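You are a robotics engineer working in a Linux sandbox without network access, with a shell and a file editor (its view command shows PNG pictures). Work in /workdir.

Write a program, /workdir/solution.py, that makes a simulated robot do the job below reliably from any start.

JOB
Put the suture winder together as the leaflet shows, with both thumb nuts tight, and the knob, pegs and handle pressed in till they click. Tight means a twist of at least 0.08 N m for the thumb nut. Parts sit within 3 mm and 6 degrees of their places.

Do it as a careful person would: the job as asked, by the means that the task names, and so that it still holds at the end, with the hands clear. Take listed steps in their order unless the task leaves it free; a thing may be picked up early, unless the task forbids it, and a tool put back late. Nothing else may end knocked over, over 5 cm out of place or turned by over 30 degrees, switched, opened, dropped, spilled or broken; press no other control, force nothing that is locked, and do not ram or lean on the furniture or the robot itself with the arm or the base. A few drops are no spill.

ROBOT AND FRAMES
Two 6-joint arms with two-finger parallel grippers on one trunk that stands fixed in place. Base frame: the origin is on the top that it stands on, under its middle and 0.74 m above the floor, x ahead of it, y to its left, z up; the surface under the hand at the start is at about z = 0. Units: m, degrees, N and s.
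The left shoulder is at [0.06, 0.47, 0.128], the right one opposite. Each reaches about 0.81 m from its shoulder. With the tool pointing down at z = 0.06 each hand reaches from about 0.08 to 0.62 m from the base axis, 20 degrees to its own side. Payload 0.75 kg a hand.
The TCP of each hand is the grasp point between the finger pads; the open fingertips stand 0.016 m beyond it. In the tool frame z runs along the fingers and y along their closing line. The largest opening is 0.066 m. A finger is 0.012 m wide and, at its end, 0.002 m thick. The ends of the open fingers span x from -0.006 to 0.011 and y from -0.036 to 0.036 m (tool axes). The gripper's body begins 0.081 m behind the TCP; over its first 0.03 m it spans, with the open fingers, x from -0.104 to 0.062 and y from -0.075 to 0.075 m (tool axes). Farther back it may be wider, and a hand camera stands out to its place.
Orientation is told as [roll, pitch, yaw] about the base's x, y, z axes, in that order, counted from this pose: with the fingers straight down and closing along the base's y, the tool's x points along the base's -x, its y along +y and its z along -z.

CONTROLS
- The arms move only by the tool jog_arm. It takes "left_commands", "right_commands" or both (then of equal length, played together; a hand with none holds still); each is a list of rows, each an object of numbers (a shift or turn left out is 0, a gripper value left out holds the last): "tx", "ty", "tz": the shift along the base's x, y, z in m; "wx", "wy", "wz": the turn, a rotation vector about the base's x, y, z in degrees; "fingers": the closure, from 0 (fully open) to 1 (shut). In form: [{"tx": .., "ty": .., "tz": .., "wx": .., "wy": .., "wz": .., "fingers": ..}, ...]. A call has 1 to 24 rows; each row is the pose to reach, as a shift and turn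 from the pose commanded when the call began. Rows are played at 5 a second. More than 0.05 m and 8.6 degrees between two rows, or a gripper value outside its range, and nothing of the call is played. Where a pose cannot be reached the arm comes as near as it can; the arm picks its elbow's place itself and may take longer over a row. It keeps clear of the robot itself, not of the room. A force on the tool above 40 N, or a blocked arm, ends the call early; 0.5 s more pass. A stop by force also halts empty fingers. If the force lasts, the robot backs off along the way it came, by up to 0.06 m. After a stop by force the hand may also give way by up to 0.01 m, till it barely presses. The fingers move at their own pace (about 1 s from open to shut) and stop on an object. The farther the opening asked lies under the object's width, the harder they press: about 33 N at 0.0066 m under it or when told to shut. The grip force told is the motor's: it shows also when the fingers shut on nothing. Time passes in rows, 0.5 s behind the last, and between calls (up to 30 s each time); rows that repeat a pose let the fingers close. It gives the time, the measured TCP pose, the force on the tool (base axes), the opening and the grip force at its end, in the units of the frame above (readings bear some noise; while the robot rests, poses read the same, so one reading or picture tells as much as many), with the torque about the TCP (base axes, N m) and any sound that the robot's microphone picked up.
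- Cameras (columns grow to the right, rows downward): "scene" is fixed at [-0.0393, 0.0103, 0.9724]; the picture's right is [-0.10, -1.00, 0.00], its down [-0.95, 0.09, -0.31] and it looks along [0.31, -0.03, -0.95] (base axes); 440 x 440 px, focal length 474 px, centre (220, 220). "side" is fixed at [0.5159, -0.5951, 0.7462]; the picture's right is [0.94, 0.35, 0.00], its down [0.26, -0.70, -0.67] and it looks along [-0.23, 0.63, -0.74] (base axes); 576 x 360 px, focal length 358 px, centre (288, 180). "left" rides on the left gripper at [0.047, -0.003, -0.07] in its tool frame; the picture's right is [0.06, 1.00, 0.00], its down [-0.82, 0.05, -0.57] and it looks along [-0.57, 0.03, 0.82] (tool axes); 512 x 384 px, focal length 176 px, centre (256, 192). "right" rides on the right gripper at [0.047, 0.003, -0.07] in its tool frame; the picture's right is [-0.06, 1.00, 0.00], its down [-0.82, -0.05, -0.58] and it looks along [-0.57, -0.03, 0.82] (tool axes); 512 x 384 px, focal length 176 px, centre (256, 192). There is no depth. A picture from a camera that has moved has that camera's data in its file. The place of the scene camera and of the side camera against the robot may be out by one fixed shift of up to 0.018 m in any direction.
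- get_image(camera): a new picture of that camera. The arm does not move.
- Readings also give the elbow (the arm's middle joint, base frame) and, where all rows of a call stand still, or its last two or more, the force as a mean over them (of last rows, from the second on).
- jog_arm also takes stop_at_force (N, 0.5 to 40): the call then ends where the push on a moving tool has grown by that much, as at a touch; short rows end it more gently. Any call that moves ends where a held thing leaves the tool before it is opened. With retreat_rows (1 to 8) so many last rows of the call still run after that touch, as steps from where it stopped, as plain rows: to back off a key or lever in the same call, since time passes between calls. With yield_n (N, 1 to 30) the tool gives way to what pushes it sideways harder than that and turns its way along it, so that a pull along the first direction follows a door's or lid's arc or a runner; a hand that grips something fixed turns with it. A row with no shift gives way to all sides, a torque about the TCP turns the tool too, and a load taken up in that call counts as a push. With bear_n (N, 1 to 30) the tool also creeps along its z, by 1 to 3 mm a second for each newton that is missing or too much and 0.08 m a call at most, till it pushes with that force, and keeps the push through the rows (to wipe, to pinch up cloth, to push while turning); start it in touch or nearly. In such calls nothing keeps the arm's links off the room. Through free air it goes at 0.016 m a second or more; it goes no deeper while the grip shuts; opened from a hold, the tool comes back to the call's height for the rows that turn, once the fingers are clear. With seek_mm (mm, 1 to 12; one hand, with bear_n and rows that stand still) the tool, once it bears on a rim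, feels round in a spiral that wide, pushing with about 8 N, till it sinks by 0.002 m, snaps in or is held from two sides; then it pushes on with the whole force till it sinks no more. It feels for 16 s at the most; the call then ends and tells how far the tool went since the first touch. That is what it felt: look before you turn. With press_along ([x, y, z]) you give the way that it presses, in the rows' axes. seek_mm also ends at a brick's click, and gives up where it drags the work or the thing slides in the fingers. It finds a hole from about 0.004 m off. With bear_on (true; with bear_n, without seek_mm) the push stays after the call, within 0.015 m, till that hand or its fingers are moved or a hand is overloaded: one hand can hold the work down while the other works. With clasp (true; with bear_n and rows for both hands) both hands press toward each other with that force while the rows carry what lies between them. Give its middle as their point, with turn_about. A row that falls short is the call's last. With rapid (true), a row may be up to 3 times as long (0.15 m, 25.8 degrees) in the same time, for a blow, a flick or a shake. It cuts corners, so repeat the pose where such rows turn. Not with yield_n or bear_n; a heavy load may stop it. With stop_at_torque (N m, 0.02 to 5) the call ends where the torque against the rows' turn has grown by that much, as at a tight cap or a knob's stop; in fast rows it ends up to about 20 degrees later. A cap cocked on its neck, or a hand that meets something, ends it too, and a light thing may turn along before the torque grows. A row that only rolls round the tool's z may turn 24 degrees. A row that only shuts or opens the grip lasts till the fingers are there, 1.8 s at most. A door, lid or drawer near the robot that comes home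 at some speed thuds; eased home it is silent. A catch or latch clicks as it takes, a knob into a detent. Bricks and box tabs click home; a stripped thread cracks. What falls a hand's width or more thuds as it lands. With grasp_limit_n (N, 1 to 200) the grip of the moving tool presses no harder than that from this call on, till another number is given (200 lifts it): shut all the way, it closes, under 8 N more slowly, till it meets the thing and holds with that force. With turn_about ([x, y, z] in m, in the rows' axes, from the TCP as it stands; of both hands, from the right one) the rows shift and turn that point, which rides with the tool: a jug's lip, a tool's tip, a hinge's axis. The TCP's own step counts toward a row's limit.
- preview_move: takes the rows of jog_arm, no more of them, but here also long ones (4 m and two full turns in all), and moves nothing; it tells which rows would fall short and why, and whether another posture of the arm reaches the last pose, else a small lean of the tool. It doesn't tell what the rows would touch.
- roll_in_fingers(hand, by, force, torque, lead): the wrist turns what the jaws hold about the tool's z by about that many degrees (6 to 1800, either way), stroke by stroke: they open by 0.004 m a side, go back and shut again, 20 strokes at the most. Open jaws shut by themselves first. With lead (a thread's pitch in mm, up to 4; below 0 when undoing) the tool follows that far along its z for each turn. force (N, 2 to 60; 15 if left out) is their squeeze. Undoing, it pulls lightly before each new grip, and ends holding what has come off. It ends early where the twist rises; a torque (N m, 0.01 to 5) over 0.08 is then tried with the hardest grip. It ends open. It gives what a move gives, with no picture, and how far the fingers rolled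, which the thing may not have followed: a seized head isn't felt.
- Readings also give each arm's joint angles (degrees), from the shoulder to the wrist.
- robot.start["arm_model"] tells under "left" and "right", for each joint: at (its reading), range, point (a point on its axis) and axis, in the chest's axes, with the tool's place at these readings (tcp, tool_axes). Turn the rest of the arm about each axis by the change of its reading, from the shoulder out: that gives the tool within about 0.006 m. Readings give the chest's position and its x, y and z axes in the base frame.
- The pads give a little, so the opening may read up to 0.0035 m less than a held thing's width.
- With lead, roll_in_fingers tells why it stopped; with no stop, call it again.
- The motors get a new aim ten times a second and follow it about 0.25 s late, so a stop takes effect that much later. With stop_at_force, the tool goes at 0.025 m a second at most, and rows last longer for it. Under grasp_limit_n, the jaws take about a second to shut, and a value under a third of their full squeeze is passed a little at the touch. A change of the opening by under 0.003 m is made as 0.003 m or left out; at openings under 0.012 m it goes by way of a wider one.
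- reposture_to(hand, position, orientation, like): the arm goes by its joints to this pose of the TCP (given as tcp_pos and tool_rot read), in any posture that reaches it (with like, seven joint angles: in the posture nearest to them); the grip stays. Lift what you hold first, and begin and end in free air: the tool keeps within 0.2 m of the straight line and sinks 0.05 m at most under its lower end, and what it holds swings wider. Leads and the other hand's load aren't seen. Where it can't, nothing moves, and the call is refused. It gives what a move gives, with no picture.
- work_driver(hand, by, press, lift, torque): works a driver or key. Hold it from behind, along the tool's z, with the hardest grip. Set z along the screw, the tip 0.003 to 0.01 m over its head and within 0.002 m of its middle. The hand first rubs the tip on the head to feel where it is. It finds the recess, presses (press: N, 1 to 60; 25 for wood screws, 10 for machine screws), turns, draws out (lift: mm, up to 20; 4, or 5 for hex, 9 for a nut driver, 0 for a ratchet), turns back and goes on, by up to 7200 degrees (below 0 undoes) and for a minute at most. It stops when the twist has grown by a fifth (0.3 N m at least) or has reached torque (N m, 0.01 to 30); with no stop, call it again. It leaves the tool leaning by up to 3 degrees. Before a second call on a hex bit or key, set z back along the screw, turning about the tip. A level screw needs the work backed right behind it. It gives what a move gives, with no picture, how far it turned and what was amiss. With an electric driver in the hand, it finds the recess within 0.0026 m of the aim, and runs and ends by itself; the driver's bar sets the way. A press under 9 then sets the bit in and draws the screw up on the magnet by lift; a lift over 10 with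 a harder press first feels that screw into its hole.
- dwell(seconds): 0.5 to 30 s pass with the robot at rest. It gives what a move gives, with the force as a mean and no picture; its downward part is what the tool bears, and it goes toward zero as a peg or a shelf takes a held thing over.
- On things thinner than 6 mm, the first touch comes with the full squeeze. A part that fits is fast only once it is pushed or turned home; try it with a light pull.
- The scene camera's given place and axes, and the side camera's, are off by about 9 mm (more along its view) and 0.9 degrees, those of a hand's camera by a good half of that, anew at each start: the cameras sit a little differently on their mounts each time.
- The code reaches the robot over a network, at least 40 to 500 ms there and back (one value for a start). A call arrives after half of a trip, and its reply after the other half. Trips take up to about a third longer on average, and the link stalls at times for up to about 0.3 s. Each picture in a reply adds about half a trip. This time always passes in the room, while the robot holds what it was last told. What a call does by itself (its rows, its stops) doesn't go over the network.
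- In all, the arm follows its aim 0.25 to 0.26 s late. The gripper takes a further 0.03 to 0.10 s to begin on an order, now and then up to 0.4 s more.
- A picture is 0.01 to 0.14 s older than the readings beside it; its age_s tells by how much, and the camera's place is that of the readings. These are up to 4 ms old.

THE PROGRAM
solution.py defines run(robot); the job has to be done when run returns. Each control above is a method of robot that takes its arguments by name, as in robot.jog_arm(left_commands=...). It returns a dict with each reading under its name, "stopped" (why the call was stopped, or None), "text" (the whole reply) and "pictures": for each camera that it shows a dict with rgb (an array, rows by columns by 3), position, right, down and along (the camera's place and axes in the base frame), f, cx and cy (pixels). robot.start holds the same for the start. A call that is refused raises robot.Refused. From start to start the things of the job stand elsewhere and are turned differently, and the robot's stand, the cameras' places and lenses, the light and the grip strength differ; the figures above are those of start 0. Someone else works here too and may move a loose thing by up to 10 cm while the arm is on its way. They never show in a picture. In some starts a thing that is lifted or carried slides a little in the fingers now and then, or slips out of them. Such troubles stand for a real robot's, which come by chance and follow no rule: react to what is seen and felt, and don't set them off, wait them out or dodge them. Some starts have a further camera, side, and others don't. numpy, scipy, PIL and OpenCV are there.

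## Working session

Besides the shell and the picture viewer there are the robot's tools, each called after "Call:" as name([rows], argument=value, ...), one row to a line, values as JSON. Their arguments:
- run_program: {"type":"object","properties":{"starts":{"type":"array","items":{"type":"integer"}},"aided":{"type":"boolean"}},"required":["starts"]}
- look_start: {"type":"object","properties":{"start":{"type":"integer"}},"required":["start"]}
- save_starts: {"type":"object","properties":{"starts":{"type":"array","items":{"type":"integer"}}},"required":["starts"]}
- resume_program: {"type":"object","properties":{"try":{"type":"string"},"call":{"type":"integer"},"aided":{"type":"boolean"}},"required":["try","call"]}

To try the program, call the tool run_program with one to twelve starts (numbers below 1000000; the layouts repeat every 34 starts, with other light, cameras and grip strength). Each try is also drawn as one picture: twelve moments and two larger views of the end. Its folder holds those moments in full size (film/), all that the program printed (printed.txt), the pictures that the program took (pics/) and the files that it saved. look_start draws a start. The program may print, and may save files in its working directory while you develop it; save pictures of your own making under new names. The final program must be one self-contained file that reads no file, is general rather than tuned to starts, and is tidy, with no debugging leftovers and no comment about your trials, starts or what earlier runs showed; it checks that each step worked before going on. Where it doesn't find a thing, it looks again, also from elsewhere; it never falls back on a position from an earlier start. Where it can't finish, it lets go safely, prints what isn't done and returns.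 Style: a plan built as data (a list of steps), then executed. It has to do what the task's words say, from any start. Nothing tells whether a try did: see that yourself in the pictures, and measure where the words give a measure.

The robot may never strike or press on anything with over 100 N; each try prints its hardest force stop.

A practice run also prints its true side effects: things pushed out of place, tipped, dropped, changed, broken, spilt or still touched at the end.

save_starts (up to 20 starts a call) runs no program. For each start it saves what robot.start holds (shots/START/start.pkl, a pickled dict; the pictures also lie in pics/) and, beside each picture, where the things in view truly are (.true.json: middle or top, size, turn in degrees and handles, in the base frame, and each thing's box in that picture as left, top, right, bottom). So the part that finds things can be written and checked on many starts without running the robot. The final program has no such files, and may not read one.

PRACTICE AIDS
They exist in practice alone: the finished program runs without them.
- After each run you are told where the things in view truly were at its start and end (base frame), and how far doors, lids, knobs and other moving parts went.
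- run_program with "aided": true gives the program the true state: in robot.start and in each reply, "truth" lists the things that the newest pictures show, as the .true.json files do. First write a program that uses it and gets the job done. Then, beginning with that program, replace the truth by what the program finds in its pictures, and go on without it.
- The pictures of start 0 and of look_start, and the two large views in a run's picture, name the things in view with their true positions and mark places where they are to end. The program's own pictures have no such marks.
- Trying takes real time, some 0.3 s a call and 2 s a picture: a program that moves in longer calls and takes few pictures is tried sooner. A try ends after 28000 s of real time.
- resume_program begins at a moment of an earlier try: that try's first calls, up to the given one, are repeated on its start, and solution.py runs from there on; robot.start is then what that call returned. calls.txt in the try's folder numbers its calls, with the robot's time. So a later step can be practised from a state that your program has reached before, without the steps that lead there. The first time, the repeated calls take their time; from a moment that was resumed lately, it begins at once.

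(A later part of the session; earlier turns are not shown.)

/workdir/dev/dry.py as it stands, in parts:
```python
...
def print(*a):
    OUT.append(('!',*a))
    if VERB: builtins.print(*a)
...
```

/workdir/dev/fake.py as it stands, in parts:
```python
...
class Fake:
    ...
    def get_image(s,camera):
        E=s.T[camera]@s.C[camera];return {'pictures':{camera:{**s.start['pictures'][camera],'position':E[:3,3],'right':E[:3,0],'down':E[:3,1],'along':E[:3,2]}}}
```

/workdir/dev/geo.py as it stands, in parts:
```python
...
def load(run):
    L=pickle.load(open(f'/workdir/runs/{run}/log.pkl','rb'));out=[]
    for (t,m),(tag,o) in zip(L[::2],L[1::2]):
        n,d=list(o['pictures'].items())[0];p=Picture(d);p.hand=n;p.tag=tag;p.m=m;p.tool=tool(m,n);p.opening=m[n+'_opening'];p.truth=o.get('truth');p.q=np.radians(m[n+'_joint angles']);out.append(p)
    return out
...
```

```bash
cd /workdir && cat src/g_arm.py
```

```text
# ---------------------------------------------------------------- moving an arm

ROW_KEYS = ("tx", "ty", "tz", "wx", "wy", "wz")
JOINT_ERRORS = np.diag(np.radians([1.0, 0.8, 0.8, 2.0, 2.0, 2.0]) ** 2)
JOINT_PLAY = np.diag(np.radians([0.05, 0.05, 0.07, 0.1, 0.1, 0.07]) ** 2)
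MOUNT_ERRORS = spread_of((5, 4, 6), 0.35)
STIFFNESS = np.array([140.0, 550.0, 450.0, 50.0, 90.0, 12.0])


class Trouble(Exception):
    """A step didn't work out; the text says how."""


class Stopped(Trouble):
    """A move ended early."""


def call(robot, control, **arguments):
    try:
        return getattr(robot, control)(**arguments)
    except robot.Refused as refusal:
        raise Stopped(f"the robot refused {control} ({refusal})") from refusal


def within_reach(hand, postures):
    if not np.isfinite(postures).all():
        raise Trouble(f"the {hand} arm can't reach there")
    return postures


def read_pose(reply, hand):
    rotation = Rotation.from_euler("xyz", reply[hand + "_tool_rot"], degrees=True).as_matrix()
    return pose(reply[hand + "_tcp_pos"], rotation @ TOOL_DOWN)


def usual_lags(hand, joints):
    """How far each joint's aim must lead it to turn it backward and forward, against friction and weight."""
    points, _, tool = chain(hand, joints)
    reach = np.hypot(*(0.4 * points[2] + 0.35 * points[4] + 0.25 * tool[:3, 3] - SHOULDERS[hand])[:2])
    return np.radians([[-0.2, -0.9 - 5.2 * reach, -0.85, -0.2, -0.2, -0.25], [0.2, -0.3, 0.0, 0.2, 0.1, 0.25]])


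class Arm:
    """One arm: what it reads, what it was told, and where its tool truly is."""

    def __init__(self, robot, hand, belief):
        self.robot, self.hand, self.belief = robot, hand, belief
        self.errors, self.play = JointErrors(belief, JOINT_ERRORS), JointErrors(belief, JOINT_PLAY)
        self.joints = self.aim = backward(hand, read_pose(robot.start, hand))
        self.opening = robot.start[hand + "_opening"]
        self.told_mount = inverse(read_pose(robot.start, hand)) @ Picture(robot.start["pictures"][hand]).told
        self.camera = Node(belief, self, self.told_mount, MOUNT_ERRORS)
        self.fingers = Node(belief, self, np.eye(4), np.zeros((6, 6)))
        self.extra_lags = np.zeros((2, 6))
        self.gains, self.trail = np.ones(3), []
        self.partner, self.held, self.held_width, self.clicks = None, None, 0.0, 0
        self.reply, self.force, self.twist = robot.start, np.zeros(3), 0.0

    def forget(self):
        self.belief.reset(self.errors, JOINT_ERRORS)
        self.belief.reset(self.camera, MOUNT_ERRORS)

    def posture(self):
        """The true joint angles."""
        return self.joints + self.errors.angles + self.play.angles

    def frame(self):
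        return forward(self.hand, self.posture())

    def motion(self, point):
        out = np.zeros((6, len(self.belief.covariance)))
        out[:, self.errors.slot] = out[:, self.play.slot] = jacobian(self.hand, self.posture(), point)
        return out

    def balls(self, opening=None):
        """Balls, in tool axes, that cover the hand and what it holds."""
        balls = hand_balls(self.opening if opening is None else opening)
        if self.held:
            points = carry(self.held.local, self.held.shape.skin(0.008)[0])
            balls = np.vstack([balls, np.c_[points, np.full(len(points), 0.002)]])
        return balls

    def moved_to(self, joints):
        kept = np.exp(-abs(joints - self.joints).sum() / (25 * DEG) - 0.05)
        self.play.angles *= kept
        self.belief.reset(self.play, (1 - kept ** 2) * JOINT_PLAY, kept)
        self.joints = joints

    def read(self, reply, aim):
        """Takes in a call's reply and what the call commanded."""
        self.moved_to(backward(self.hand, read_pose(reply, self.hand)))
        self.reply, self.opening, self.aim = reply, reply[self.hand + "_opening"], aim
        self.force, self.twist = np.array(reply[self.hand + "_force"]), reply[self.hand + "_ft_torque"][2]
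        self.clicks += any(word in str(reply.get("heard", "")) for word in ("snap", "click"))

    def check_hold(self, reply):
        if self.held and (self.opening < 0.4 * self.held_width or "left the tool" in str(reply["stopped"])):
            thing = self.release()
            thing.put(None, pose(thing.middle() * [1, 1, 0]) @ resting(thing.kind), ON_TABLE)
            raise Trouble(f"the {thing.name} slipped out of the {self.hand} hand")

    def release(self):
        thing, self.held = self.held, None
        thing.put(None, thing.frame(), spread_of(1.5, 2))
        return thing

    def lags(self):
        return usual_lags(self.hand, self.joints) + self.extra_lags

    def still(self):
        """The aim at which the arm neither sinks nor rises."""
        return self.joints + self.lags().mean(0)

    def take_aim(self, aim):
        """Sets the command outright, by the joints."""
        tool = forward(self.hand, within_reach(self.hand, aim))
        angles = Rotation.from_matrix(tool[:3, :3] @ TOOL_DOWN).as_euler("xyz", degrees=True)
        self.read(call(self.robot, "reposture_to", hand=self.hand, position=tool[:3, 3].tolist(),
                       orientation=angles.tolist(), like=list(self.reply[self.hand + "_joint angles"])), aim)

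    def settle(self, reply):
        """Stops and the robot's own routines shift the command by an unknown amount: sets one that holds still."""
        self.read(reply, self.aim)
        self.take_aim(self.still())

    def act(self, tool, **options):
        """Calls one of the robot's own routines."""
        reply = call(self.robot, tool, **options)
        for arm in (self, self.partner)[:1 + ("passed its limit" in str(reply["stopped"]))]:
            arm.settle(reply)
        self.check_hold(reply)

    def rows(self, aims, opening=None):
        start = forward(self.hand, self.aim)
        rows = [dict(zip(ROW_KEYS, (difference(tool, start) / np.repeat([1, DEG], 3)).tolist()))
                for tool in forward(self.hand, within_reach(self.hand, aims))]
        if opening is not None:
            for row in rows:
                row["fingers"] = float(np.clip(1 - opening / FULL_OPENING, 0, 1))
        return rows

    def paced(self, aims, pace):
        """Aims along the way through the given ones, with no more than `pace` metres of travel for each row."""
        way = np.vstack([self.aim, aims])
        fine = np.vstack([np.linspace(a, b, 12, endpoint=False) for a, b in zip(way, way[1:])] + [way[-1]])
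        tools = forward(self.hand, fine)
        turns = Rotation.from_matrix(tools[1:, :3, :3] @ tools[:-1, :3, :3].swapaxes(1, 2)).magnitude()
        shifts = np.linalg.norm(np.diff(tools[:, :3, 3], axis=0), axis=1)
        swings = abs(np.diff(fine, axis=0) / [1, 1, 1, 1.3, 1.3, 1.3]).max(1)
        run = np.r_[0, np.cumsum(np.max([shifts / pace, turns / (7 * DEG), swings / (6 * DEG)], 0) + 1e-9)]
        marks = np.linspace(0, run[-1], int(np.ceil(run[-1])) + 1)[1:]
        return np.stack([np.interp(marks, run, column) for column in fine.T], -1)

    def jog(self, aims, opening=None, rows=18, **options):
        """Plays one row for each aim, up to `rows` in a call; gives the reason if it is stopped."""
        for batch in np.array_split(aims, int(np.ceil(len(aims) / rows))):
            if stopped := jog_together({self: batch}, opening, **options):
                return stopped
        return None

    def aims_for(self, postures):
        """Aims that lead the joints through true postures, allowing for their lag."""
        joints = np.asarray(postures) - self.errors.angles - self.play.angles
        lag, aims = self.aim - self.joints, []
        for before, after in zip(np.vstack([self.joints, joints]), joints):
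            low, high = usual_lags(self.hand, after) + self.extra_lags
            share = (abs(after - before) / (0.08 * DEG)).clip(0, 1) ** 2
            lag = lag + share * (np.where(after > before, high, low) - lag)
            aims.append(after + lag)
        return np.array(aims)

    def follow(self, postures, pace=0.04, opening=None, learn=True):
        """Moves through true postures in free air."""
        start = self.posture()
        way = np.vstack([start, within_reach(self.hand, postures)])
        way = np.vstack([np.linspace(a, b, 2 + int(abs(b - a).max() / (3 * DEG)))[1:] for a, b in zip(way, way[1:])])
        aims = self.paced(self.aims_for(way), pace)
        if stopped := self.jog(np.vstack([aims, aims[-1]]), opening):
            raise Stopped(f"the {self.hand} arm {stopped}")
        last_step = way[-1] - (way[-2] if len(way) > 1 else start)
        if learn:
            miss = (way[-1] - self.posture()).clip(-0.6 * DEG, 0.6 * DEG) * (abs(last_step) > 0.08 * DEG)
            self.extra_lags[(last_step > 0).astype(int), range(6)] += miss * [0.2, 0.6, 0.25, 0.1, 0.15, 0.1]
            self.extra_lags = self.extra_lags.clip(-1.5 * DEG, 1.5 * DEG)

    def line(self, goal, step=0.01):
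        """True postures along the straight way from the tool's pose to goal."""
        start = self.frame()
        way = difference(goal, start)
        shares = np.linspace(0, 1, 2 + int(max(norm(way[:3]) / step, norm(way[3:]) / (3 * DEG))))[1:]
        postures = backward(self.hand, np.array([nudged(start, share * way) for share in shares]))
        if leeway(postures).min() < -8 * DEG or abs(np.diff(postures, axis=0, prepend=[self.posture()])).max() > 1:
            raise Trouble(f"the {self.hand} arm can't go straight there")
        return postures

    def slide(self, goal, pace=0.02, within=np.inf, **options):
        """Goes straight to a pose, and again if it ends further off than `within`, with ever more allowance."""
        for allowance in (1, 1, 1.5, 1.5, 2, 2):
            self.follow(self.line(goal), pace, **options)
            if norm(difference(goal, self.frame())[:3]) < allowance * within:
                return

    def roll(self, angle, step=20 * DEG, **options):
        """Turns the last joint alone; gives the reason if it is stopped."""
        shares = np.linspace(0, 1, 1 + int(np.ceil(abs(angle) / step + 1e-6)))[1:]
        aims = self.aim + np.outer(shares * angle, np.eye(6)[5])
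        return self.jog(aims, rows=int(min(170 * DEG / step, 16)), **options)

    def set_fingers(self, opening, **options):
        self.jog(np.tile(self.still(), (2, 1)), opening, **options)

    def give(self, force, point):
        """How far the aims must lead the joints for the hand to push with a force at a point."""
        return jacobian(self.hand, self.posture(), point)[:3].T @ force / STIFFNESS

    def leaning(self, tool, way):
        """The aim for a true pose at which each joint is about to give in to a move along `way`."""
        here, ahead = backward(self.hand, shifted(tool, np.outer((0, 0.002), way)))
        low, high = self.lags()
        share = ((ahead - here) / (0.16 * DEG) + 0.5).clip(0, 1)
        return here - self.errors.angles - self.play.angles + low + share * (high - low)

    def eased(self):
        """The aim with the push taken off."""
        return self.joints + (self.aim - self.joints).clip(*self.lags())

    def fell_short(self):
        """Whether the tool is much farther from its command than the joints' lags explain."""
        miss = difference(*forward(self.hand, np.array([self.aim, self.eased()])))
        return norm(miss[:3]) > 0.025 or norm(miss[3:]) > 6 * DEG


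def jog_together(aims, opening=None, pushing=False, **options):
    """Plays rows for one arm or both, as many for each; gives the reason if it is stopped."""
    first = next(iter(aims))
    commands = {arm.hand + "_commands": arm.rows(way, opening) for arm, way in aims.items()}
    reply = call(first.robot, "jog_arm", **commands, **options)
    stopped = reply["stopped"]
    if not stopped:
        for arm, way in aims.items():
            arm.read(reply, way[-1])
        stopped = "fell short" if not pushing and any(arm.fell_short() for arm in aims) else None
    if stopped:
        for arm in (first, first.partner):
            arm.settle(reply)
    for arm in aims:
        arm.check_hold(reply)
    return stopped
```

```bash
cd /workdir && cat dev/harness.py | head -120; ls runs/040_start68 | head; ls runs | tail -30
```

```text
# dev only: call counting, state snapshots, truth seeding
class Proxy:
    def __init__(s,r,n=0): s.r=r;s.n=n;s.start=r.start;s.Refused=r.Refused;s.log=[];s.tag='';s.time=0
    def __getattr__(s,k):
        f=getattr(s.r,k)
        def g(**a):
            s.n+=1;o=f(**a);s.last=o;s.time=o.get('time',s.time)
            s.log.append((s.n,s.tag,k,a,{x:y for x,y in o.items() if x not in('pictures',)}));return o
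        return g
def get_state(w):
    nm=lambda p:None if p is None else getattr(p,'name',None) or p.hand
    return dict(n=w.robot.n,cov=w.belief.covariance.copy(),things={n:(t.known,nm(t.parent),t.local.copy(),{k:v for k,v in vars(t).items() if isinstance(v,(bool,int,float,str))}) for n,t in w.things.items()},
        arms={n:dict(err=a.errors.angles.copy(),play=a.play.angles.copy(),cam=a.camera.local.copy(),held=nm(a.held),rest={k:getattr(a,k) for k in('joints','aim','opening','told_mount','extra_lags','gains')}) for n,a in w.arms.items()})
def set_state(w,S):
    look={**w.things,**w.arms,None:None};w.belief.covariance=S['cov'].copy()
    for n,(k,p,l,x) in S['things'].items(): t=w.things[n];vars(t).update(x);t.known,t.parent,t.local=k,look[p],l.copy()
    for n,d in S['arms'].items():
        a=w.arms[n];a.errors.angles=d['err'].copy();a.play.angles=d['play'].copy();a.camera.local=d['cam'].copy();a.held=look[d['held']]
        for k,v in d['rest'].items(): setattr(a,k,v.copy() if hasattr(v,'copy') else v)
    w.robot.n=S['n']
def snap(w,tag):
    pickle.dump(get_state(w),open(f'state_{tag}.pkl','wb'));open('snaps.txt','a').write(f'{tag}@{w.robot.n} ')
def resumed(robot,path,start):
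    r=Proxy(robot);r.start=pickle.load(open(f'/workdir/shots/{start%34}/start.pkl','rb'));w=World(r);set_state(w,pickle.load(open(path,'rb')));return w
SHOTS=[]
_shoot=World.shoot
def shoot_logged(self,arm):
    sh=_shoot(self,arm)
    if isinstance(self.robot,Proxy): SHOTS.append((self.robot.tag,arm.hand,sh.picture.rgb.astype(np.uint8),sh.picture.told,sh.picture.f,get_state(self)))
    return sh
World.shoot=shoot_logged
def save_logs(w): pickle.dump(dict(shots=SHOTS,calls=w.robot.log),open('log.pkl','wb'))
def start_no(): return int(os.getcwd().split('start')[-1].split('_')[0])
def seed_truth(w,s):
    TF=true_frames(truth(s%34))
    for n,T in TF.items(): w.things[n].put(None,T,spread_of((.5,.5,.1),(.05,.05,.5)))
    if 'leaflet' not in TF: w.things['leaflet'].put(None,at_mm(-300,0,0,rz(90*DEG)),spread_of(1,1))
    B=w.things['block'].frame()
    if 'first peg' not in TF: w.things['first peg'].put(None,B@at_mm(0,0,7),spread_of(1,1))
    if 'second peg' not in TF:
        x=carry(inverse(B),w.things['first peg'].middle())[0]
        w.things['second peg'].put(None,B@at_mm(0 if abs(x)>.02 else -45,0,7),spread_of(1,1))
def old_shot(entry):
    """(world, shot) as they were when a logged picture was taken"""
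    tag,hand,rgb,told,f,S=entry;fk=Fake(0);w=World(Proxy(fk));set_state(w,S)
    data=dict(rgb=rgb,f=f,cx=256,cy=192,position=told[:3,3],right=told[:3,0],down=told[:3,1],along=told[:3,2])
    a=w.arms[hand];p=Picture(data);p.balance(a.gains);return w,Shot(a,p,a.joints,a.opening,w.robot_parts(a))
exec(open('/workdir/dev/fake.py').read())
def begin(robot):
    w=World(Proxy(robot))
    for a in w.arms.values(): a.take_aim(np.r_[a.joints[0],PARKED[a.hand][1:5],a.joints[5]])
    for a in w.arms.values(): w.park(a)
    seed_truth(w,start_no())
    for a in w.arms.values():
        sg=SIDES[a.hand]
        for k,(f,lean) in enumerate(((-90,0),(0,30),(170,15),(60,30))):
            q=w.viewpoint(a,w.things['base'].middle(),.25,f*sg*DEG,lean*DEG)
            if q is None: continue
            w.travel(a,q);sh=w.shoot(a);w.measure_fingers(sh);w.measure(sh,w.things['base'])
        w.park(a)
    return w
def brief(o,h):
    return '%s F%s op%.1f ff%.0f | %s'%((np.array(o[h+'_tcp_pos'])*1000).round(1),np.array(o.get(h+'_mean force',o[h+'_force'])).round(1),o[h+'_opening']*1000,o[h+'_finger_force'],o['stopped'])
def log(*a): print(' '.join(str(round(float(x),2) if isinstance(x,float) else x) for x in a).replace('np.float64',''))
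def state(h,t,tag=''):
    a=t.parent;s,o=h.progress(t);print(tag,'short %.1f off %.1f'%(s/MM,o/MM),'F',a.force.round(0),'op %.1f'%(a.opening/MM),a.reply['stopped'] or '')
def said(a):
    T=a['text'];print('   >>',' | '.join(l for l in T.split('\n') if not any(k in l[:24] for k in('left_','right_','chest','joints allow','stops so far')))[:520])
MOVES=[]
_follow=Arm.follow
def follow_logged(self,postures,pace=.04,opening=None,learn=True):
    j0,a0,x0=self.joints.copy(),self.aim.copy(),self.extra_lags.copy();want=np.atleast_2d(postures)-self.errors.angles-self.play.angles
    _follow(self,postures,pace,opening,learn)
    if learn: MOVES.append(dict(hand=self.hand,j0=j0,a0=a0,want=want,j1=self.joints.copy(),a1=self.aim.copy(),pace=pace,x0=x0,n=self.robot.n if isinstance(self.robot,Proxy) else 0))
Arm.follow=follow_logged
def save_logs(w): pickle.dump(dict(shots=SHOTS,calls=w.robot.log,moves=MOVES),open('log.pkl','wb'))

def tru(w,name):
    k=THINGS[name];T=[t for t in w.robot.last.get('truth',[]) if KIND[t['name']]==k]
    if not T: return None
    t=min(T,key=lambda t:norm(np.array(t['centre'])-w.things[name].middle()));return carry(inverse(w.things['base'].frame()),t['centre'])/MM,t.get('yaw')

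import builtins
def to_file():
    F=open('dev.txt','w',buffering=1)
    def pr(*a,**k):
        t=' '.join(map(str,a));F.write(t+'\n')
        if t.startswith(('Mishap','Giving','Not done','Traceback','calls','Skipping','The ')): builtins.print(t)
    globals()['print']=pr

def rebuild(S,k):
    """world as at shot k, with shots 0..k"""
    w,_=old_shot(S[k]);shots=[]
    for e in S[:k+1]:
        w2,sh=old_shot(e);a=w.arms[sh.arm.hand];shots.append(Shot(a,sh.picture,sh.joints.copy(),sh.opening,sh.robot_parts))
    return w,shots
calls.txt
dev.txt
film
film.png
log.pkl
pics
printed.txt
solution.py
037_start1
037_start2
037_start3
037_start42
037_start7
037_start8
038_start1
038_start2
038_start3
038_start42
038_start7
038_start8
039_start1
039_start2
039_start3
039_start42
039_start7
039_start8
040_start58
040_start59
040_start61
040_start62
040_start63
040_start64
040_start65
040_start66
040_start67
040_start68
040_start69
040_start70
```

```bash
cd /workdir && cat > tmp/kn.py <<'E'
import pickle,sys,numpy as np
L=pickle.load(open(f'runs/{sys.argv[1]}/log.pkl','rb'))['calls']
for n,tag,k,a,o in L:
    if 'knob' in tag and k=='jog_arm' and 'left_commands' in a and 'right_commands' in a:
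        print(n,'L',(np.array(o['left_tcp_pos'])*1000).round(1),np.array(o['left_force']).round(0),'R',(np.array(o['right_tcp_pos'])*1000).round(1),np.array(o['right_force']).round(0),'op',round(o['right_opening']*1000,1),round(o['right_finger_force']),str(o['stopped'])[:80],o.get('heard',''))
E
python3 tmp/kn.py 040_start68 | cut -c1-230; python3 tmp/kn.py 040_start65 | cut -c1-200;  python3 tmp/kn.py 040_start61 | cut -c1-200; grep -n -i "stop\|40 N" runs/040_start64/dev.txt | head; grep -n "passed\|force" runs/040_start64/calls.txt | head -5 | cut -c1-200
```

```text
153 L [350.3  33.7  75.1] [-8.  3.  2.] R [405.6  32.2  64.8] [28. 20. -3.] op 22.5 25 None 
154 L [351.2  33.9  75.4] [ -5. -11.   4.] R [406.5  32.2  65.3] [26. 18. -4.] op 22.5 25 None 
155 L [352.4  34.3  75.3] [-10. -13.   3.] R [407.8  32.9  65.8] [24. 19. -5.] op 22.5 25 None 
156 L [352.5  34.   75.4] [-23.   1.  -4.] R [407.8  33.   66.1] [23. 18. -5.] op 22.5 25 None 
157 L [352.7  33.8  75.4] [-24.  -8.  -2.] R [407.8  33.   66.2] [22. 17. -5.] op 22.5 25 None 
158 L [353.2  33.6  75.6] [-26. -11.  -2.] R [407.5  32.6  66.4] [20. 16. -5.] op 22.5 24 None 
159 L [353.3  33.5  75.6] [-25. -18.  -1.] R [407.6  32.6  66.4] [20. 16. -6.] op 22.5 25 None 
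160 L [352.6  35.4  75.5] [-4. 11. -2.] R [407.7  32.8  66.3] [10.  7. -0.] op 22.5 25 stopped in row 4 (left hand): the arm was blocked; the commanded pose is now the 
163 L [352.2  35.3  75.6] [-0.  1. -2.] R [407.6  32.7  66.2] [ 3.  2. -1.] op 22.5 25 None 
184 L [351.5  35.2  75.3] [-7.  2. -2.] R [405.5  37.6  62.1] [19. 13. -4.] op 22.5 26 None 
185 L [352.9  34.7  75.4] [-8. -7.  2.] R [406.5  37.2  62.4] [25. 18. -2.] op 22.5 25 None 
186 L [353.3  34.6  75.5] [-18.   2.  -4.] R [406.9  37.4  62.7] [23. 18. -3.] op 22.5 25 None 
187 L [353.4  34.4  75.6] [-19.  -8.  -2.] R [407.   37.3  62.9] [22. 16. -5.] op 22.5 25 None 
188 L [353.7  34.1  75.6] [-21. -13.  -0.] R [406.9  37.   63.2] [22. 16. -4.] op 22.5 25 None 
189 L [353.8  33.9  75.6] [-29.  -5.  -5.] R [406.9  37.   63.4] [18. 14. -4.] op 22.5 25 None 
190 L [353.9  33.8  75.7] [-27. -15.  -2.] R [406.9  37.   63.5] [18. 14. -5.] op 22.5 25 None 
191 L [353.3  35.5  75.5] [-5. 10. -2.] R [407.1  37.1  63.3] [10.  8. -1.] op 22.5 25 stopped in row 4 (left hand): the arm was blocked; the commanded pose is now the 
194 L [352.8  35.3  75.5] [-1.  0. -2.] R [406.9  37.1  63.1] [ 5.  4. -0.] op 22.5 25 None 
238 L [353.5  36.   75.4] [-7. -3.  4.] R [407.5  35.6  63.9] [19. 14. -4.] op 22.5 25 None 
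239 L [353.3  35.4  75.6] [-15.   3.  -1.] R [407.4  35.5  64.1] [10.  5. -5.] op 22.5 25 None 
240 L [352.9  35.8  75.6] [-2.  5. -2.] R [406.8  35.5  64.2] [13. 10.  1.] op 22.5 24 stopped in row 4 (right hand): the force on the tool passed its limit at 40 N (t 
243 L [352.6  36.3  76. ] [-2.  3. -2.] R [406.6  35.5  64.1] [ 4.  2. -1.] op 22.5 25 None 
266 L [352.4  36.5  76.5] [-8.  3. -2.] R [406.1  37.   62.8] [26. 18. -1.] op 22.5 24 None 
267 L [353.1  36.1  76.1] [-13.  -1.  -2.] R [406.7  36.9  63.2] [23. 18. -3.] op 22.5 25 None 
268 L [353.5  35.7  75.5] [-16.  -5.  -2.] R [406.8  36.7  63.3] [22. 16. -3.] op 22.5 25 None 
269 L [353.6  35.6  75.6] [-16. -13.  -1.] R [406.9  36.7  63.5] [20. 15. -4.] op 22.5 25 None 
270 L [353.9  35.4  75.7] [-18. -17.   1.] R [407.   36.7  63.7] [19. 14. -4.] op 22.5 25 None 
271 L [353.9  35.2  75.8] [-25. -11.  -2.] R [407.1  36.7  63.9] [17. 13. -4.] op 22.5 25 None 
272 L [356.   36.2  76.9] [-26. -15.  -1.] R [406.8  36.8  64.1] [17. 11. -3.] op 22.5 25 None 
273 L [355.2  38.2  76.5] [-5. 10. -2.] R [400.8  34.2  64.2] [7. 4. 2.] op 22.5 25 stopped in row 4 (right hand): the force on the tool passed its limit at 40 N (t snap
276 L [355.3  38.2  76.5] [ 2. -4.  0.] R [400.6  34.3  63.9] [ 4.  4. -1.] op 22.5 25 None 
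191 L [304.7  46.9  73.9] [-12.  10.   5.] R [376.9  26.   77.5] [19. 14. -4.] op 22.6 23 None 
192 L [304.8  46.7  73.9] [-17.  13.   4.] R [376.8  25.9  77.7] [18. 13. -3.] op 22.6 23 None 
193 L [304.8  46.6  74. ] [-22.  13.   2.] R [375.4  26.   78.6] [16.  4. -5.] op 22.6 23 None 
194 L [306.7  46.6  74.5] [-22.   7.   5.] R [369.3  26.7  80.4] [12. -5. -6.] op 22.5 23 None 
195 L [307.2  46.7  74.3] [-30.  11.   3.] R [367.5  26.1  80.4] [10. -9. -9.] op 22.5 23 None snap
196 L [307.6  47.   74.4] [-5.  9.  8.] R [367.6  26.1  80.2] [-4. -0. -4.] op 22.3 23 None 
173 L [381.  109.7  79.8] [-5. 12.  1.] R [385.2  38.3  78.6] [ -8. -17.   2.] op 22.8 28 None 
174 L [381.3 109.5  79.5] [-10.  19.  -0.] R [385.2  38.6  78.5] [-12. -25.   2.] op 22.8 28 None 
175 L [381.5 109.1  79.2] [-6. 21.  1.] R [384.6  39.2  78.9] [ -4. -22.   7.] op 22.8 28 None snap
176 L [381.9 109.2  79.3] [-11.  10.   0.] R [384.7  39.1  79. ] [ -8. -12.   2.] op 22.8 28 None 
```

```bash
cd /workdir && cat > tmp/kn2.py <<'E'
import pickle,sys,numpy as np
L=pickle.load(open(f'runs/{sys.argv[1]}/log.pkl','rb'))['calls']
a0,a1=int(sys.argv[2]),int(sys.argv[3])
for n,tag,k,a,o in L:
    if a0<=n<=a1 and 'left_tcp_pos' in o:
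        print(n,k[:5],''.join(x[0] for x in a if 'comm' in x),'L',(np.array(o['left_tcp_pos'])*1000).round(1),np.array(o['left_tool_rot']).round(0),np.array(o['left_force']).round(0),'R',(np.array(o['right_tcp_pos'])*1000).round(1),np.array(o['right_tool_rot']).round(0),np.array(o['right_force']).round(0),'op',round(o['right_opening']*1000,1),str(o['stopped'])[:30],o.get('heard',''))
for n,tag,k,a,o in L:
    if n in (a1,): print(o['left_joint angles'],o['right_joint angles'])
    if a0<=n<=a1 and o.get('stopped'): print(o['text'][:700])
E
python3 tmp/kn2.py 040_start68 138 161 | cut -c1-250; grep -i "base" runs/040_start68/printed.txt | head -3 | cut -c1-200; ls runs/040_start68/pics | sed -n 30,50p | tr '\n' ' '
```

```text
138 jog_a r L [326.8  20.8  73.4] [ -8. -17.  30.] [-2.  6.  2.] R [422.9   8.   76.4] [57. 10. 34.] [-18. -15.   2.] op 32.1 None 
140 jog_a r L [326.8  20.6  73.3] [ -8. -17.  30.] [-2.  6.  1.] R [412.1  25.5  69.6] [57.  9. 35.] [-17. -15.   2.] op 32.1 None 
142 jog_a r L [326.9  20.4  73.2] [ -8. -17.  30.] [-1.  5.  2.] R [405.1  33.1  65.1] [57.  9. 34.] [1. 0. 3.] op 32.1 None 
143 jog_a r L [326.9  20.3  73.1] [ -8. -17.  30.] [-3.  4.  1.] R [405.1  33.1  64.8] [57.  9. 34.] [4. 2. 0.] op 22.5 None 
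145 jog_a l L [331.6  26.7  72.4] [ -8. -17.  30.] [  5. -12.  -1.] R [405.2  32.9  64.7] [57.  9. 34.] [ 3.  3. -0.] op 22.5 None 
147 jog_a l L [335.7  28.5  74.2] [ -8. -17.  30.] [  4. -12.  -2.] R [405.2  32.9  64.6] [57.  9. 34.] [ 3.  1. -1.] op 22.5 None 
148 jog_a l L [340.3  29.8  75.4] [ -8. -17.  30.] [-0.  0. -5.] R [405.2  32.8  64.6] [57.  9. 34.] [4. 1. 0.] op 22.5 None 
149 jog_a l L [344.4  32.5  75.7] [ -8. -17.  30.] [  6. -15.  -2.] R [405.4  32.7  64.7] [57.  9. 34.] [ 2.  2. -0.] op 22.5 None 
150 jog_a l L [348.9  34.9  75.6] [ -8. -17.  29.] [-6.  9.  0.] R [405.2  32.8  64.8] [57. 10. 34.] [2. 3. 0.] op 22.5 None 
151 jog_a l L [349.8  34.1  75. ] [ -8. -17.  29.] [-8. 13. -0.] R [405.4  32.5  64.6] [57. 10. 34.] [3. 1. 0.] op 22.5 None 
152 jog_a l L [350.1  33.8  75.1] [ -8. -17.  29.] [-8.  5.  6.] R [405.7  32.4  64.7] [57.  9. 34.] [ 4.  3. -0.] op 22.5 None 
153 jog_a lr L [350.3  33.7  75.1] [ -8. -17.  29.] [-8.  3.  2.] R [405.6  32.2  64.8] [57.  9. 34.] [28. 20. -3.] op 22.5 None 
154 jog_a lr L [351.2  33.9  75.4] [ -8. -17.  29.] [ -5. -11.   4.] R [406.5  32.2  65.3] [57.  9. 34.] [26. 18. -4.] op 22.5 None 
155 jog_a lr L [352.4  34.3  75.3] [ -8. -17.  29.] [-10. -13.   3.] R [407.8  32.9  65.8] [57.  9. 34.] [24. 19. -5.] op 22.5 None 
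156 jog_a lr L [352.5  34.   75.4] [ -8. -17.  29.] [-23.   1.  -4.] R [407.8  33.   66.1] [57.  9. 34.] [23. 18. -5.] op 22.5 None 
157 jog_a lr L [352.7  33.8  75.4] [ -8. -17.  29.] [-24.  -8.  -2.] R [407.8  33.   66.2] [57.  9. 34.] [22. 17. -5.] op 22.5 None 
158 jog_a lr L [353.2  33.6  75.6] [ -8. -17.  29.] [-26. -11.  -2.] R [407.5  32.6  66.4] [57.  9. 34.] [20. 16. -5.] op 22.5 None 
159 jog_a lr L [353.3  33.5  75.6] [ -8. -18.  28.] [-25. -18.  -1.] R [407.6  32.6  66.4] [57.  9. 34.] [20. 16. -6.] op 22.5 None 
160 jog_a lr L [352.6  35.4  75.5] [ -8. -18.  28.] [-4. 11. -2.] R [407.7  32.8  66.3] [57.  9. 34.] [10.  7. -0.] op 22.5 stopped in row 4 (left hand):  
161 repos  L [352.1  35.3  75.5] [ -8. -18.  28.] [-1.  1. -1.] R [407.6  32.8  66.2] [57.  9. 34.] [ 4.  3. -0.] op 22.5 None 
time: 275.9
left_tcp_pos: [0.3526, 0.0354, 0.0755]
left_tool_rot: [-7.7, -18.5, 28.0]
left_force: [-4.4, 11.0, -2.4]
left_ft_torque: [-0.21, -0.14, -0.1]
left_opening: 0.023
left_finger_force: 25.6
left_joint angles: [63.0, 31.7, 0.0, 75.6, -20.2, 66.4, 96.9]
left_elbow: [0.1552, 0.285, 0.352]
right_tcp_pos: [0.4077, 0.0328, 0.0663]
right_tool_rot: [56.6, 8.7, 33.5]
right_force: [9.5, 7.1, -0.4]
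right_ft_torque: [-0.01, 0.14, 0.13]
right_opening: 0.0225
right_finger_force: 25.3
right_joint angles: [39.4, 60.9, 0.0, 38.1, 57.4, 85.0, 3.0]
right_elbow: [0.285, -0.285, 0.2219]
left joints allow a turn about the tool's z of: [270.0, -70.0]
right joints allow a turn about the tool's z of: [170.0,
[63.0, 31.7, 0.0, 75.5, -20.1, 66.5, 96.8] [39.4, 60.9, 0.0, 38.0, 57.4, 85.0, 3.0]
036_left.png 039_left.json 039_left.png 043_left.json 043_left.png 048_left.json 048_left.png 054_right.json 054_right.png 056_right.json 056_right.png 060_right.json 060_right.png 066_right.json 066_right.png 070_right.json 070_right.png 073_right.json 073_right.png 076_left.json 076_left.png 
```

```bash
cd /workdir && cat dev/main.py dev/opts.py dev/dev_solution.py | cut -c1-240; cat src/k_plan.py; head -5 runs/040_start68/calls.txt | cut -c1-200; grep -n "" runs/040_start68/calls.txt | sed -n 145,158p | cut -c1-160
```

```text
import traceback
_run=run
_World=World
LAST={}
def run(robot):
    to_file();r=Proxy(robot);t0=time.time()
    class W(_World):
        def __init__(s,rb): super().__init__(rb);LAST['w']=s
    globals()['World']=W
    depth=[0]
    for m in('mount','tighten'):
        def wrap_(f):
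            def g(self,name,**k):
                r.tag=name;log('==',f.__name__,name,'call',r.n,'shot',len(SHOTS),'t %.0f'%r.time,'real %.0f'%(time.time()-t0))
                depth[0]+=1
                try: f(self,name,**k)
                except Trouble as t:
                    if depth[0]>1: raise
                    print('Giving (dev goes on):',t);let_go(self)
                finally: depth[0]-=1
            return g
        setattr(Fitter,m,wrap_(getattr(Fitter,m)))
    try: _run(r)
    except Exception: print(traceback.format_exc()[-1500:])
    finally:
        save_logs(LAST['w']);print('calls',r.n,'shots',len(SHOTS),'real %.0f cpu %.0f'%(time.time()-t0,time.process_time()))
if os.path.exists('/workdir/dev/opts.py'): exec(open('/workdir/dev/opts.py').read())
# fault injection by start number
FAULTS=eval(open('/workdir/dev/faults.txt').read()).get(start_no(),{})
if 'only' in FAULTS: PLAN=tuple(p for p in PLAN if p[1] in FAULTS['only'] and p[0]=='mount')
def drop(self,thing):
    arm=thing.parent;print('The fault: dropping',thing.name,(thing.middle()/MM).round());arm.set_fingers(min(arm.opening+12*MM,FULL_OPENING));arm.check_hold({'stopped':'left the tool'})
_pick=Hands.pick_up
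def pick(self,thing,stance):
    _pick(self,thing,stance)
    if FAULTS.get(thing.name)=='lift':
        del FAULTS[thing.name];stance.arm.slide(shifted(stance.arm.frame(),[.004,.008,0]));drop(self,thing)
Hands.pick_up=pick
BIAS={}
_home=Fitter.home
def home(self,thing):
    f,s=_home(self,thing);return shifted(f,BIAS.get(thing.name,np.zeros(3))),s
Fitter.home=home
_line=Fitter.line_up
def line(self,thing,offset=0.0):
    f=FAULTS.pop(thing.name,'') if FAULTS.get(thing.name)!='lift' else ''
    if f=='hover':
        a=thing.parent;a.slide(shifted(a.frame(),[-.008,-.008,.012]));drop(self,thing)
    if isinstance(f,tuple):
        ang=np.random.default_rng(start_no()+len(thing.name)).uniform(0,6.3);BIAS[thing.name]=rz(ang)@[f[0]*MM,0,0];log('fault',thing.name,BIAS[thing.name]/MM,f[1])
    out=_line(self,thing,offset)
    if isinstance(f,tuple):
        thing.put(thing.parent,shifted(thing.frame(),-f[1]*MM*EZ),IN_FINGERS);out=shifted(out,f[1]*MM*EZ)
    return out
Fitter.line_up=line
_sq=Fitter.square_up
def sq(self,thing): BIAS.pop(thing.name,0);_sq(self,thing)
Fitter.square_up=sq
_press=Fitter.press
def press(self,thing,limit,backer=None):
    if thing.name in FAULTS.get('jam',[]):
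        FAULTS['jam'].remove(thing.name);log('fault jam [] ');return False
    return _press(self,thing,limit,backer)
Fitter.press=press
exec(open('/workdir/dev/lib.py').read()); exec(open('/workdir/dev/harness.py').read())
exec(open('/workdir/dev/main.py').read())


# ---------------------------------------------------------------- the plan

# The leaflet's steps in order: what is done, to which part, and how.
PLAN = (
    ("mount", "reel", {}),
    ("mount", "axle", {}),
    ("mount", "knob", {"clicks": True, "backed": "axle"}),
    ("mount", "roller", {}),
    ("mount", "winding wheel", {}),
    ("mount", "crank wheel", {}),
    ("mount", "first nut", {}),
    ("tighten", "first nut", {}),
    ("mount", "second nut", {}),
    ("tighten", "second nut", {}),
    ("mount", "handle", {"clicks": True}),
    ("mount", "first peg", {"clicks": True}),
    ("mount", "second peg", {"clicks": True}),
)


def let_go(fitter):
    """Sets down whatever is still held, a peg on its end, and takes both hands clear."""
    moves = [(arm, functools.partial(fitter.put_down, arm.held, tilt=0 if arm.held.kind == "peg" else None))
             for arm in fitter.arms if arm.held]
    moves += [(arm, functools.partial(fitter.world.park, arm)) for arm in fitter.arms]
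    for arm, move in moves:
        try:
            move()
        except (Trouble, ValueError) as trouble:
            print(f"The {arm.hand} hand isn't clear: {trouble}.")


def run(robot):
    fitter, to_do = Fitter(World(robot)), list(PLAN)
    try:
        fitter.eyes.look_round()
        while to_do:
            action, name, options = to_do[0]
            getattr(fitter, action)(name, **options)
            print(f"Done: {action} the {name}.")
            to_do.pop(0)
    except (Trouble, ValueError) as trouble:
        print(f"Giving up: {trouble}.")
        print("Not done: " + ", ".join(f"{action} the {name}" for action, name, _ in to_do) + ".")
    let_go(fitter)
1 1.0 s reposture_to
2 2.4 s reposture_to
3 5.1 s jog_arm
4 7.4 s jog_arm
5 7.5 s get_image
145:145 255.2 s jog_arm
146:146 255.3 s get_image
147:147 256.5 s jog_arm
148:148 257.9 s jog_arm
149:149 259.5 s jog_arm
150:150 261.9 s jog_arm
151:151 263.2 s jog_arm
152:152 264.4 s jog_arm
153:153 265.9 s jog_arm
154:154 267.3 s jog_arm
155:155 268.7 s jog_arm
156:156 270.2 s jog_arm
157:157 271.6 s jog_arm
158:158 273.0 s jog_arm
```

```bash
cd /workdir && cat src/d_parts.py | cut -c1-170; cat src/i_grip.py | cut -c1-170
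```

```text
# ---------------------------------------------------------------- what the things look like (mm)

PLATE_TOP = 14.2
STUDS = ((30.3, -35.1), (92.85, 11.75))
POST = (-88.0, -58.3)
CHEEKS = (-88.0, 25.0, 67.0)
CHEEK_FACE = 18.6
BLOCK_HOLES = (-45.0, 0.0, 45.0)
PEG_CIRCLE, HANDLE_CIRCLE = 29.0, 26.0


def base_solids():
    x, y, z = CHEEKS
    solids = box("blue", (-145, 145), (-82.5, 82.5), (0, PLATE_TOP), 3)
    solids += box("white", (-35.1, 55.5), (49.9, 66.2), (PLATE_TOP, PLATE_TOP + 0.2))
    for stud in STUDS:
        solids += lathe("brass", [(9, PLATE_TOP), (9, 18)], (*stud, 0))
        solids += lathe("steel", [(3.95, 18), (3.95, 45.6), (3, 45.6), (3, 56.7), (2, 57.7)], (*stud, 0))
    solids += lathe("navy", [(7, PLATE_TOP), (7, 52)], (*POST, 0)) + disc("white", 7, (*POST, 52))
    solids += lathe("steel", [(2.9, 52), (2.9, 77), (1.9, 78)], (*POST, 0))
    for side in (-1, 1):
        faces = (x + side * 12.45, x + side * CHEEK_FACE)
        solids += hull("navy", [(face, y + end * half, height) for face in faces for end in (-1, 1)
                                for half, height in ((20, PLATE_TOP), (20, 70), (11, 80))])
        solids += disc("navy hole", 4.4, (faces[0], y, z), -side * EX)
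        solids += disc("navy hole", 4.4, (faces[1], y, z), side * EX)
        solids += box("black", (x - 12.45, x + 12.45), sorted((y + side * 25.5, y + side * 32.8)), (PLATE_TOP, 23.2))
    return solids


def rest_solids():
    solids = box("wood", (-85, 85), (-85, 85), (0, 9.8), 1.5) + box("wood", (-3, 1), (-62.5, -37.5), (9.8, 18))
    for side in (-1, 1):
        solids += box("wood", sorted((side * 12.8, side * 20.2)), (0, 80), (9.8, 33.8))
        for xs, y, top in (((-61, -43), -50, 17.2), ((40, 57), -49.5, 15)):
            solids += box("wood", xs, sorted((y + side * 10.8, y + side * 14.9)), (9.8, top))
    return solids


def block_solids():
    corners = [(sx * x, sy * y, z) for x, y in ((67.5, 17), (66.6, 19.1), (64.5, 20))
               for sx in (-1, 1) for sy in (-1, 1) for z in (0, 18)]
    return hull("wood", corners) + [solid for x in BLOCK_HOLES for solid in disc("wood hole", 4.3, (x, 0, 18))]


def leaflet_solids():
    """A tent card with three dark pictures; the rest of its print is masked."""
    def patch(paint, corners, proud):
        return hull(paint, [(x, 0.578 * z - 97 - proud + y, z) for x, z in corners for y in (0, 1)])

    def oblong(xs, zs):
        return list(itertools.product(xs, zs))

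    return (patch("paper", oblong((-210, 210), (2, 265)), 0)
            + hull("mask", [(x, y, z) for x in (-205, 205) for y, z in ((-85, 0), (96, 0), (58, 258))])
            + patch("mask", oblong((-202, 202), (80, 261)), 0.3) + patch("mask", oblong((-135, -60), (28, 80)), 0.9)
            + patch("blue", [(-195, 187), (-180, 206), (-103, 193), (-112, 171)], 0.6)
            + patch("blue", [(-163, 37), (-138, 60), (-37, 43), (-54, 19)], 0.6)
            + patch("blue", oblong((41, 162), (15, 73)), 0.6) + patch("mask", oblong((95, 158), (17, 64)), 0.9))


def reel_solids():
    solids = lathe("yellow", [(38.6, 3), (38.6, 18)])
    for side in (-1, 1):
        middle, axis = np.array([0, 0, 10.5]), side * EZ
        solids += lathe("black", [(43.6, 7.5), (44.4, 8.3), (44.4, 9.65), (43.6, 10.45)], middle, axis)
        solids += disc("print", 38.4, middle + 10.45 * axis, axis) + disc("mask", 13, middle + 10.48 * axis, axis)
    return solids


def bored(paint, radius, height):
    return disc(paint, radius, (0, 0, height)) + disc(paint, radius, (0, 0, 0), -EZ)


def wheel_solids(paint, rim, holes, hole_radius):
    """A disc with the given profile of its rim, a hub, and holes."""
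    solids = lathe(paint, rim + [(12.8, 13), (12.8, 27), (12, 28)]) + bored(paint + " hole", 4.1, 28)
    return solids + [solid for x in holes for solid in disc(paint + " hole", hole_radius, (x, 0, 13))]


# A part's z is its axis: it goes into its place with the end at z = 0 first.
SHAPES = {name: Shape(solids) for name, solids in {
    "table": box("table", (-800, 1000), (-900, 900), (-10, 0)),
    "base": base_solids(),
    "rest": rest_solids(),
    "block": block_solids(),
    "leaflet": leaflet_solids(),
    "reel": reel_solids(),
    "axle": (lathe("steel", [(1.5, 0), (3.9, 3), (3.9, 53)])
             + lathe("black", [(11.3, 53), (12, 53.7), (12, 68.3), (11.3, 69)])),
    "knob": lathe("red", [(11.3, 0), (12, 0.7), (12, 15.7), (9.7, 18)]) + disc("red hole", 4.2, (0, 0, 0), -EZ),
    "roller": (lathe("gloss", [(11.5, 0), (12, 0.5), (12, 6.5), (10, 10), (12, 13.5), (12, 19.3)])
               + lathe("white", [(12, 19.3), (12, 19.5), (11.5, 20)]) + bored("white hole", 3.25, 20)),
    "winding wheel": wheel_solids("white", [(40, 0), (41, 1), (41, 12), (40, 13)], (-PEG_CIRCLE, PEG_CIRCLE), 3.75),
    "crank wheel": (wheel_solids("red", [(35, 0), (35.9, 1), (35.9, 2.5), (35, 2.5), (35, 10.5), (35.9, 10.5),
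                                         (35.9, 12), (35, 13)], (HANDLE_CIRCLE,), 3.25)
                    + lathe("black", [(35.6, 2.5), (35.6, 10.5)])),
    "nut": lathe("brass", [(10.2, 0), (11, 0.8), (11, 11.2), (10.2, 12)]) + bored("any", 3.1, 12),
    "peg": lathe("steel", [(2.9, 0), (3.5, 0.6), (3.5, 61.4), (2.9, 62)]),
    "handle": (lathe("steel", [(2.4, 0), (3, 0.6), (3, 11.5)])
               + lathe("black", [(5.8, 11.5), (7.6, 16), (7.6, 42.3), (5.9, 44)])),
}.items()}


# ---------------------------------------------------------------- the gripper (tool axes)

FULL_OPENING = 0.066
FINGERTIP = np.array([3.0, 0, 16.0]) * MM


def finger_solids(side, opening=0.0):
    """One finger: its sharp end, and a mask for the rest."""
    tip = [(x, y, 16) for x in (-1.9, 8) for y in (0.16, 1.95)]
    waist = [(x, y, -25.9) for x in (-16.9, 16.4) for y in (4.25, 20.3)]
    root = [(x, y, -24) for x in (-17.5, 17) for y in (3, 21)]
    root += [(x, y, z) for x, z in ((-32, -60), (28.5, -42), (30.5, -72)) for y in (6, 26)]
    return [solid for paint, points in (("finger", tip + waist), ("mask", root))
            for solid in hull(paint, np.add(points, (0, opening / 2 / MM, 0)) * (1, side, 1))]


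@functools.lru_cache(64)
def fingers_at(opening):
    return Shape(finger_solids(1, opening) + finger_solids(-1, opening))


# ---------------------------------------------------------------- choosing how to hold a part

@dataclass(eq=False)
class Grip:
    """A part's pose in the tool's axes, and its width between the fingers."""
    hold: np.ndarray
    width: float


def grips(height, width, slants, depth=None, step=360):
    """Grips over a part's diameter, with its axis slanted against the fingers.

    The middles of the fingertips stand at `height` on the axis, or beside it so that they reach `depth` past it.
    """
    found = []
    for slant in sorted({sign * slant * DEG for slant in slants for sign in (-1, 1)}):
        beside = 0 if depth is None else np.sign(slant) * (depth - 5 * abs(np.cos(slant)))
        hold = pose(FINGERTIP, ry(slant) @ TOOL_DOWN) @ at_mm(-beside, 0, -height)
        found += [Grip(hold @ spin, width * MM) for spin in spins(step)]
    return found


def end_grips(length, depth):
    """Grips from end to end of a part, with the fingertips `depth` past its axis."""
    return [Grip(at_mm(3, 0, 16 - depth, rx(side * 90 * DEG)) @ at_mm(0, 0, -length / 2), length * MM)
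            for side in (-1, 1)]


# Grips for fitting a part, and further ones that only do for moving it to where it can be taken anew.
GRIPS = {
    "reel": end_grips(21, -27),
    "axle": grips(61.5, 24, (40, 50, 60, 70), depth=3) + grips(63.5, 24, (80, 90), depth=3),
    "knob": grips(8.5, 24, (40, 50, 60, 70, 85), depth=4.5),
    "roller": grips(4, 24, (0, 15)) + grips(5.5, 24, (30, 45)),
    "winding wheel": grips(18, 26, (0, 15, 30), step=20),
    "crank wheel": grips(18, 26, (0, 15, 30), step=20),
    "nut": grips(4.5, 22, (0, 15, 30, 45)),
    "peg": grips(22, 7, (0, 15), depth=5) + grips(26, 7, (30, 45), depth=5) + grips(36, 7, (45, 55), depth=2.5),
    "handle": grips(26, 16, (45, 52, 60, 85), depth=5.5) + grips(33, 16, (45, 52, 60), depth=5.5),
}
SPARE_GRIPS = {
    "reel": end_grips(21, -34),
    "axle": grips(61, 24, (0, 20, 105, 120, 135), depth=2.5) + grips(40, 7.8, (60, 75, 90, 105, 120), depth=2.5),
    "knob": grips(8.5, 24, (0, 20, 100, 120, 140, 160, 180), depth=3) + end_grips(18, 1),
    "roller": grips(10, 24, range(0, 181, 20), depth=5) + end_grips(20, -5),
    "winding wheel": grips(21, 26, (20, 45), depth=2, step=20),
    "crank wheel": grips(21, 26, (20, 45), depth=2, step=20),
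    "nut": grips(6, 22, range(0, 181, 20), depth=4) + end_grips(12, -4),
    "peg": [grip for height in (12, 31, 50) for grip in grips(height, 7, range(50, 131, 20), depth=2.3)],
    "handle": grips(28, 16, range(45, 136, 15), depth=3) + end_grips(44, 3.5),
}
NUT_MIDDLE = np.array([0, 0, 11]) * MM
SCREWING = {tilt: Grip(pose(NUT_MIDDLE, ry(tilt * DEG) @ TOOL_DOWN) @ at_mm(0, 0, -7.5), 22 * MM)
            for tilt in range(-16, 17, 4)}
TURNS = {kind: spins({"winding wheel": 180, "crank wheel": 360}.get(kind, 10)) for kind in GRIPS}


def strain(postures, tools):
    """How awkward postures are: the tool far from upright, or joints near their limits."""
    near = np.exp(-np.minimum(postures - LOWEST, HIGHEST - postures).clip(0) / (10 * DEG)) @ [1, 1, 2, 1, 1, 0.5]
    return np.arccos(-tools[..., 2, 2].clip(-1, 1)) ** 2 + near + 0.1 * abs(postures[..., 3])


@dataclass(eq=False)
class Stance:
    """An arm's way to hold a part at a site; `away` leads from there to where the hand hovers."""
    arm: Arm
    grip: Grip
    tool: np.ndarray
    away: np.ndarray
    opening: float
    cost: float

    def hover(self):
        return backward(self.arm.hand, shifted(self.tool, self.away))


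NO_STANCE = Stance(None, None, None, None, 0.0, np.inf)


class Site:
    """Where a part is to be taken or left, with the obstacles for each arm that may do it.

    The open fingers need `slack` on each side. `away` leads to where the hand hovers: a shift, or a distance back
    along the fingers.
    """

    def __init__(self, kind, frame, obstacles, slack, away):
        self.kind, self.frame, self.obstacles, self.slack, self.away = kind, frame, obstacles, slack, away
        self.choices, self.best = functools.cache(self.choices), functools.cache(self.best)

    def raised(self, height):
        return Site(self.kind, shifted(self.frame, height * EZ), self.obstacles, self.slack, self.away)

    def choices(self, arm, grip):
        """Tool poses, ways out, postures and costs for each turn round the part's axis, whatever is in the way."""
        tools = self.frame @ TURNS[self.kind] @ inverse(grip.hold)
        aways = -self.away * tools[:, :3, 2] if np.isscalar(self.away) else np.tile(self.away, (len(tools), 1))
        postures = backward(arm.hand, shifted(tools[:, None], aways[:, None] * np.c_[[0, 0.3, 0.65, 1]]))
        usable = (leeway(postures).min(1) > 2 * DEG) & (abs(np.diff(postures, axis=1)).max((1, 2)) < 0.6)
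        return tools, aways, postures, np.where(usable, strain(postures, tools[:, None]).mean(1), np.inf)

    def bound(self, arm, grip):
        return self.choices(arm, grip)[3].min()

    def best(self, arm, grip):
        tools, aways, postures, costs = self.choices(arm, grip)
        opening = min(grip.width + 2 * self.slack, FULL_OPENING)
        balls, obstacles, best = hand_balls(opening), self.obstacles[arm], NO_STANCE
        for k in np.argsort(costs):
            if costs[k] + 0.1 >= best.cost:
                break
            middles, radii = arm_balls(arm.hand, postures[k], balls)
            fingers = radii < 0.011
            far = obstacles.gaps(middles[:, ~fingers], radii[~fingers]).min()
            if far < 3 * MM:
                continue
            shut = carry(tools[k], hand_balls(grip.width)[fingers[:len(balls)], :3])
            near = obstacles.gaps(np.stack([shut, *middles[:2, fingers]]), radii[fingers]).min()
            cost = costs[k] + 1.5 * np.exp(-near / (2 * MM)) + 3 * np.exp(-far / (5 * MM))
            if near > 0.3 * MM and cost < best.cost:
                best = Stance(arm, grip, tools[k], aways[k], opening, cost)
        return best

    def stances(self, grips):
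        """The best stance for each arm and grip that has one, the cheapest first."""
        found = (self.best(arm, grip) for arm in self.obstacles for grip in grips)
        return sorted((stance for stance in found if stance is not NO_STANCE), key=lambda stance: stance.cost)

    def match(self, stances, worst=np.inf):
        """The easiest carry between here and one of some stances elsewhere: its cost and its two stances."""
        best = (np.inf, None, None)
        for there in stances:
            choice = (there.arm, there.grip)
            if there.cost < worst and there.arm in self.obstacles and there.cost + self.bound(*choice) < worst:
                if there.cost + self.best(*choice).cost < worst:
                    worst = there.cost + self.best(*choice).cost
                    best = (worst, self.best(*choice), there)
        return best
```

```bash
cd /workdir && cat > solution.py <<'E'
import numpy as np
def run(robot):
    for cam in ("left","right","scene"):
        o=robot.get_image(camera=cam)
        for t in o.get("truth",[]):
            if any(k in t["name"] for k in ("knob","axle","base","reel")): print(cam,{k:v for k,v in t.items() if k!="box"})
    print(o["left_force"],o["right_force"])
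E
grep -n "" runs/040_start68/calls.txt | sed -n 159,160p; tail -5 runs/040_start68/printed.txt | cut -c1-200
```

```text
159:159 274.4 s jog_arm
160:160 275.9 s jog_arm
Mishap with the knob: the knob doesn't click.
Mishap with the knob: the knob doesn't click.
Mishap with the knob: the knob doesn't click.
calls 645 shots 132 real 740 cpu 57
```

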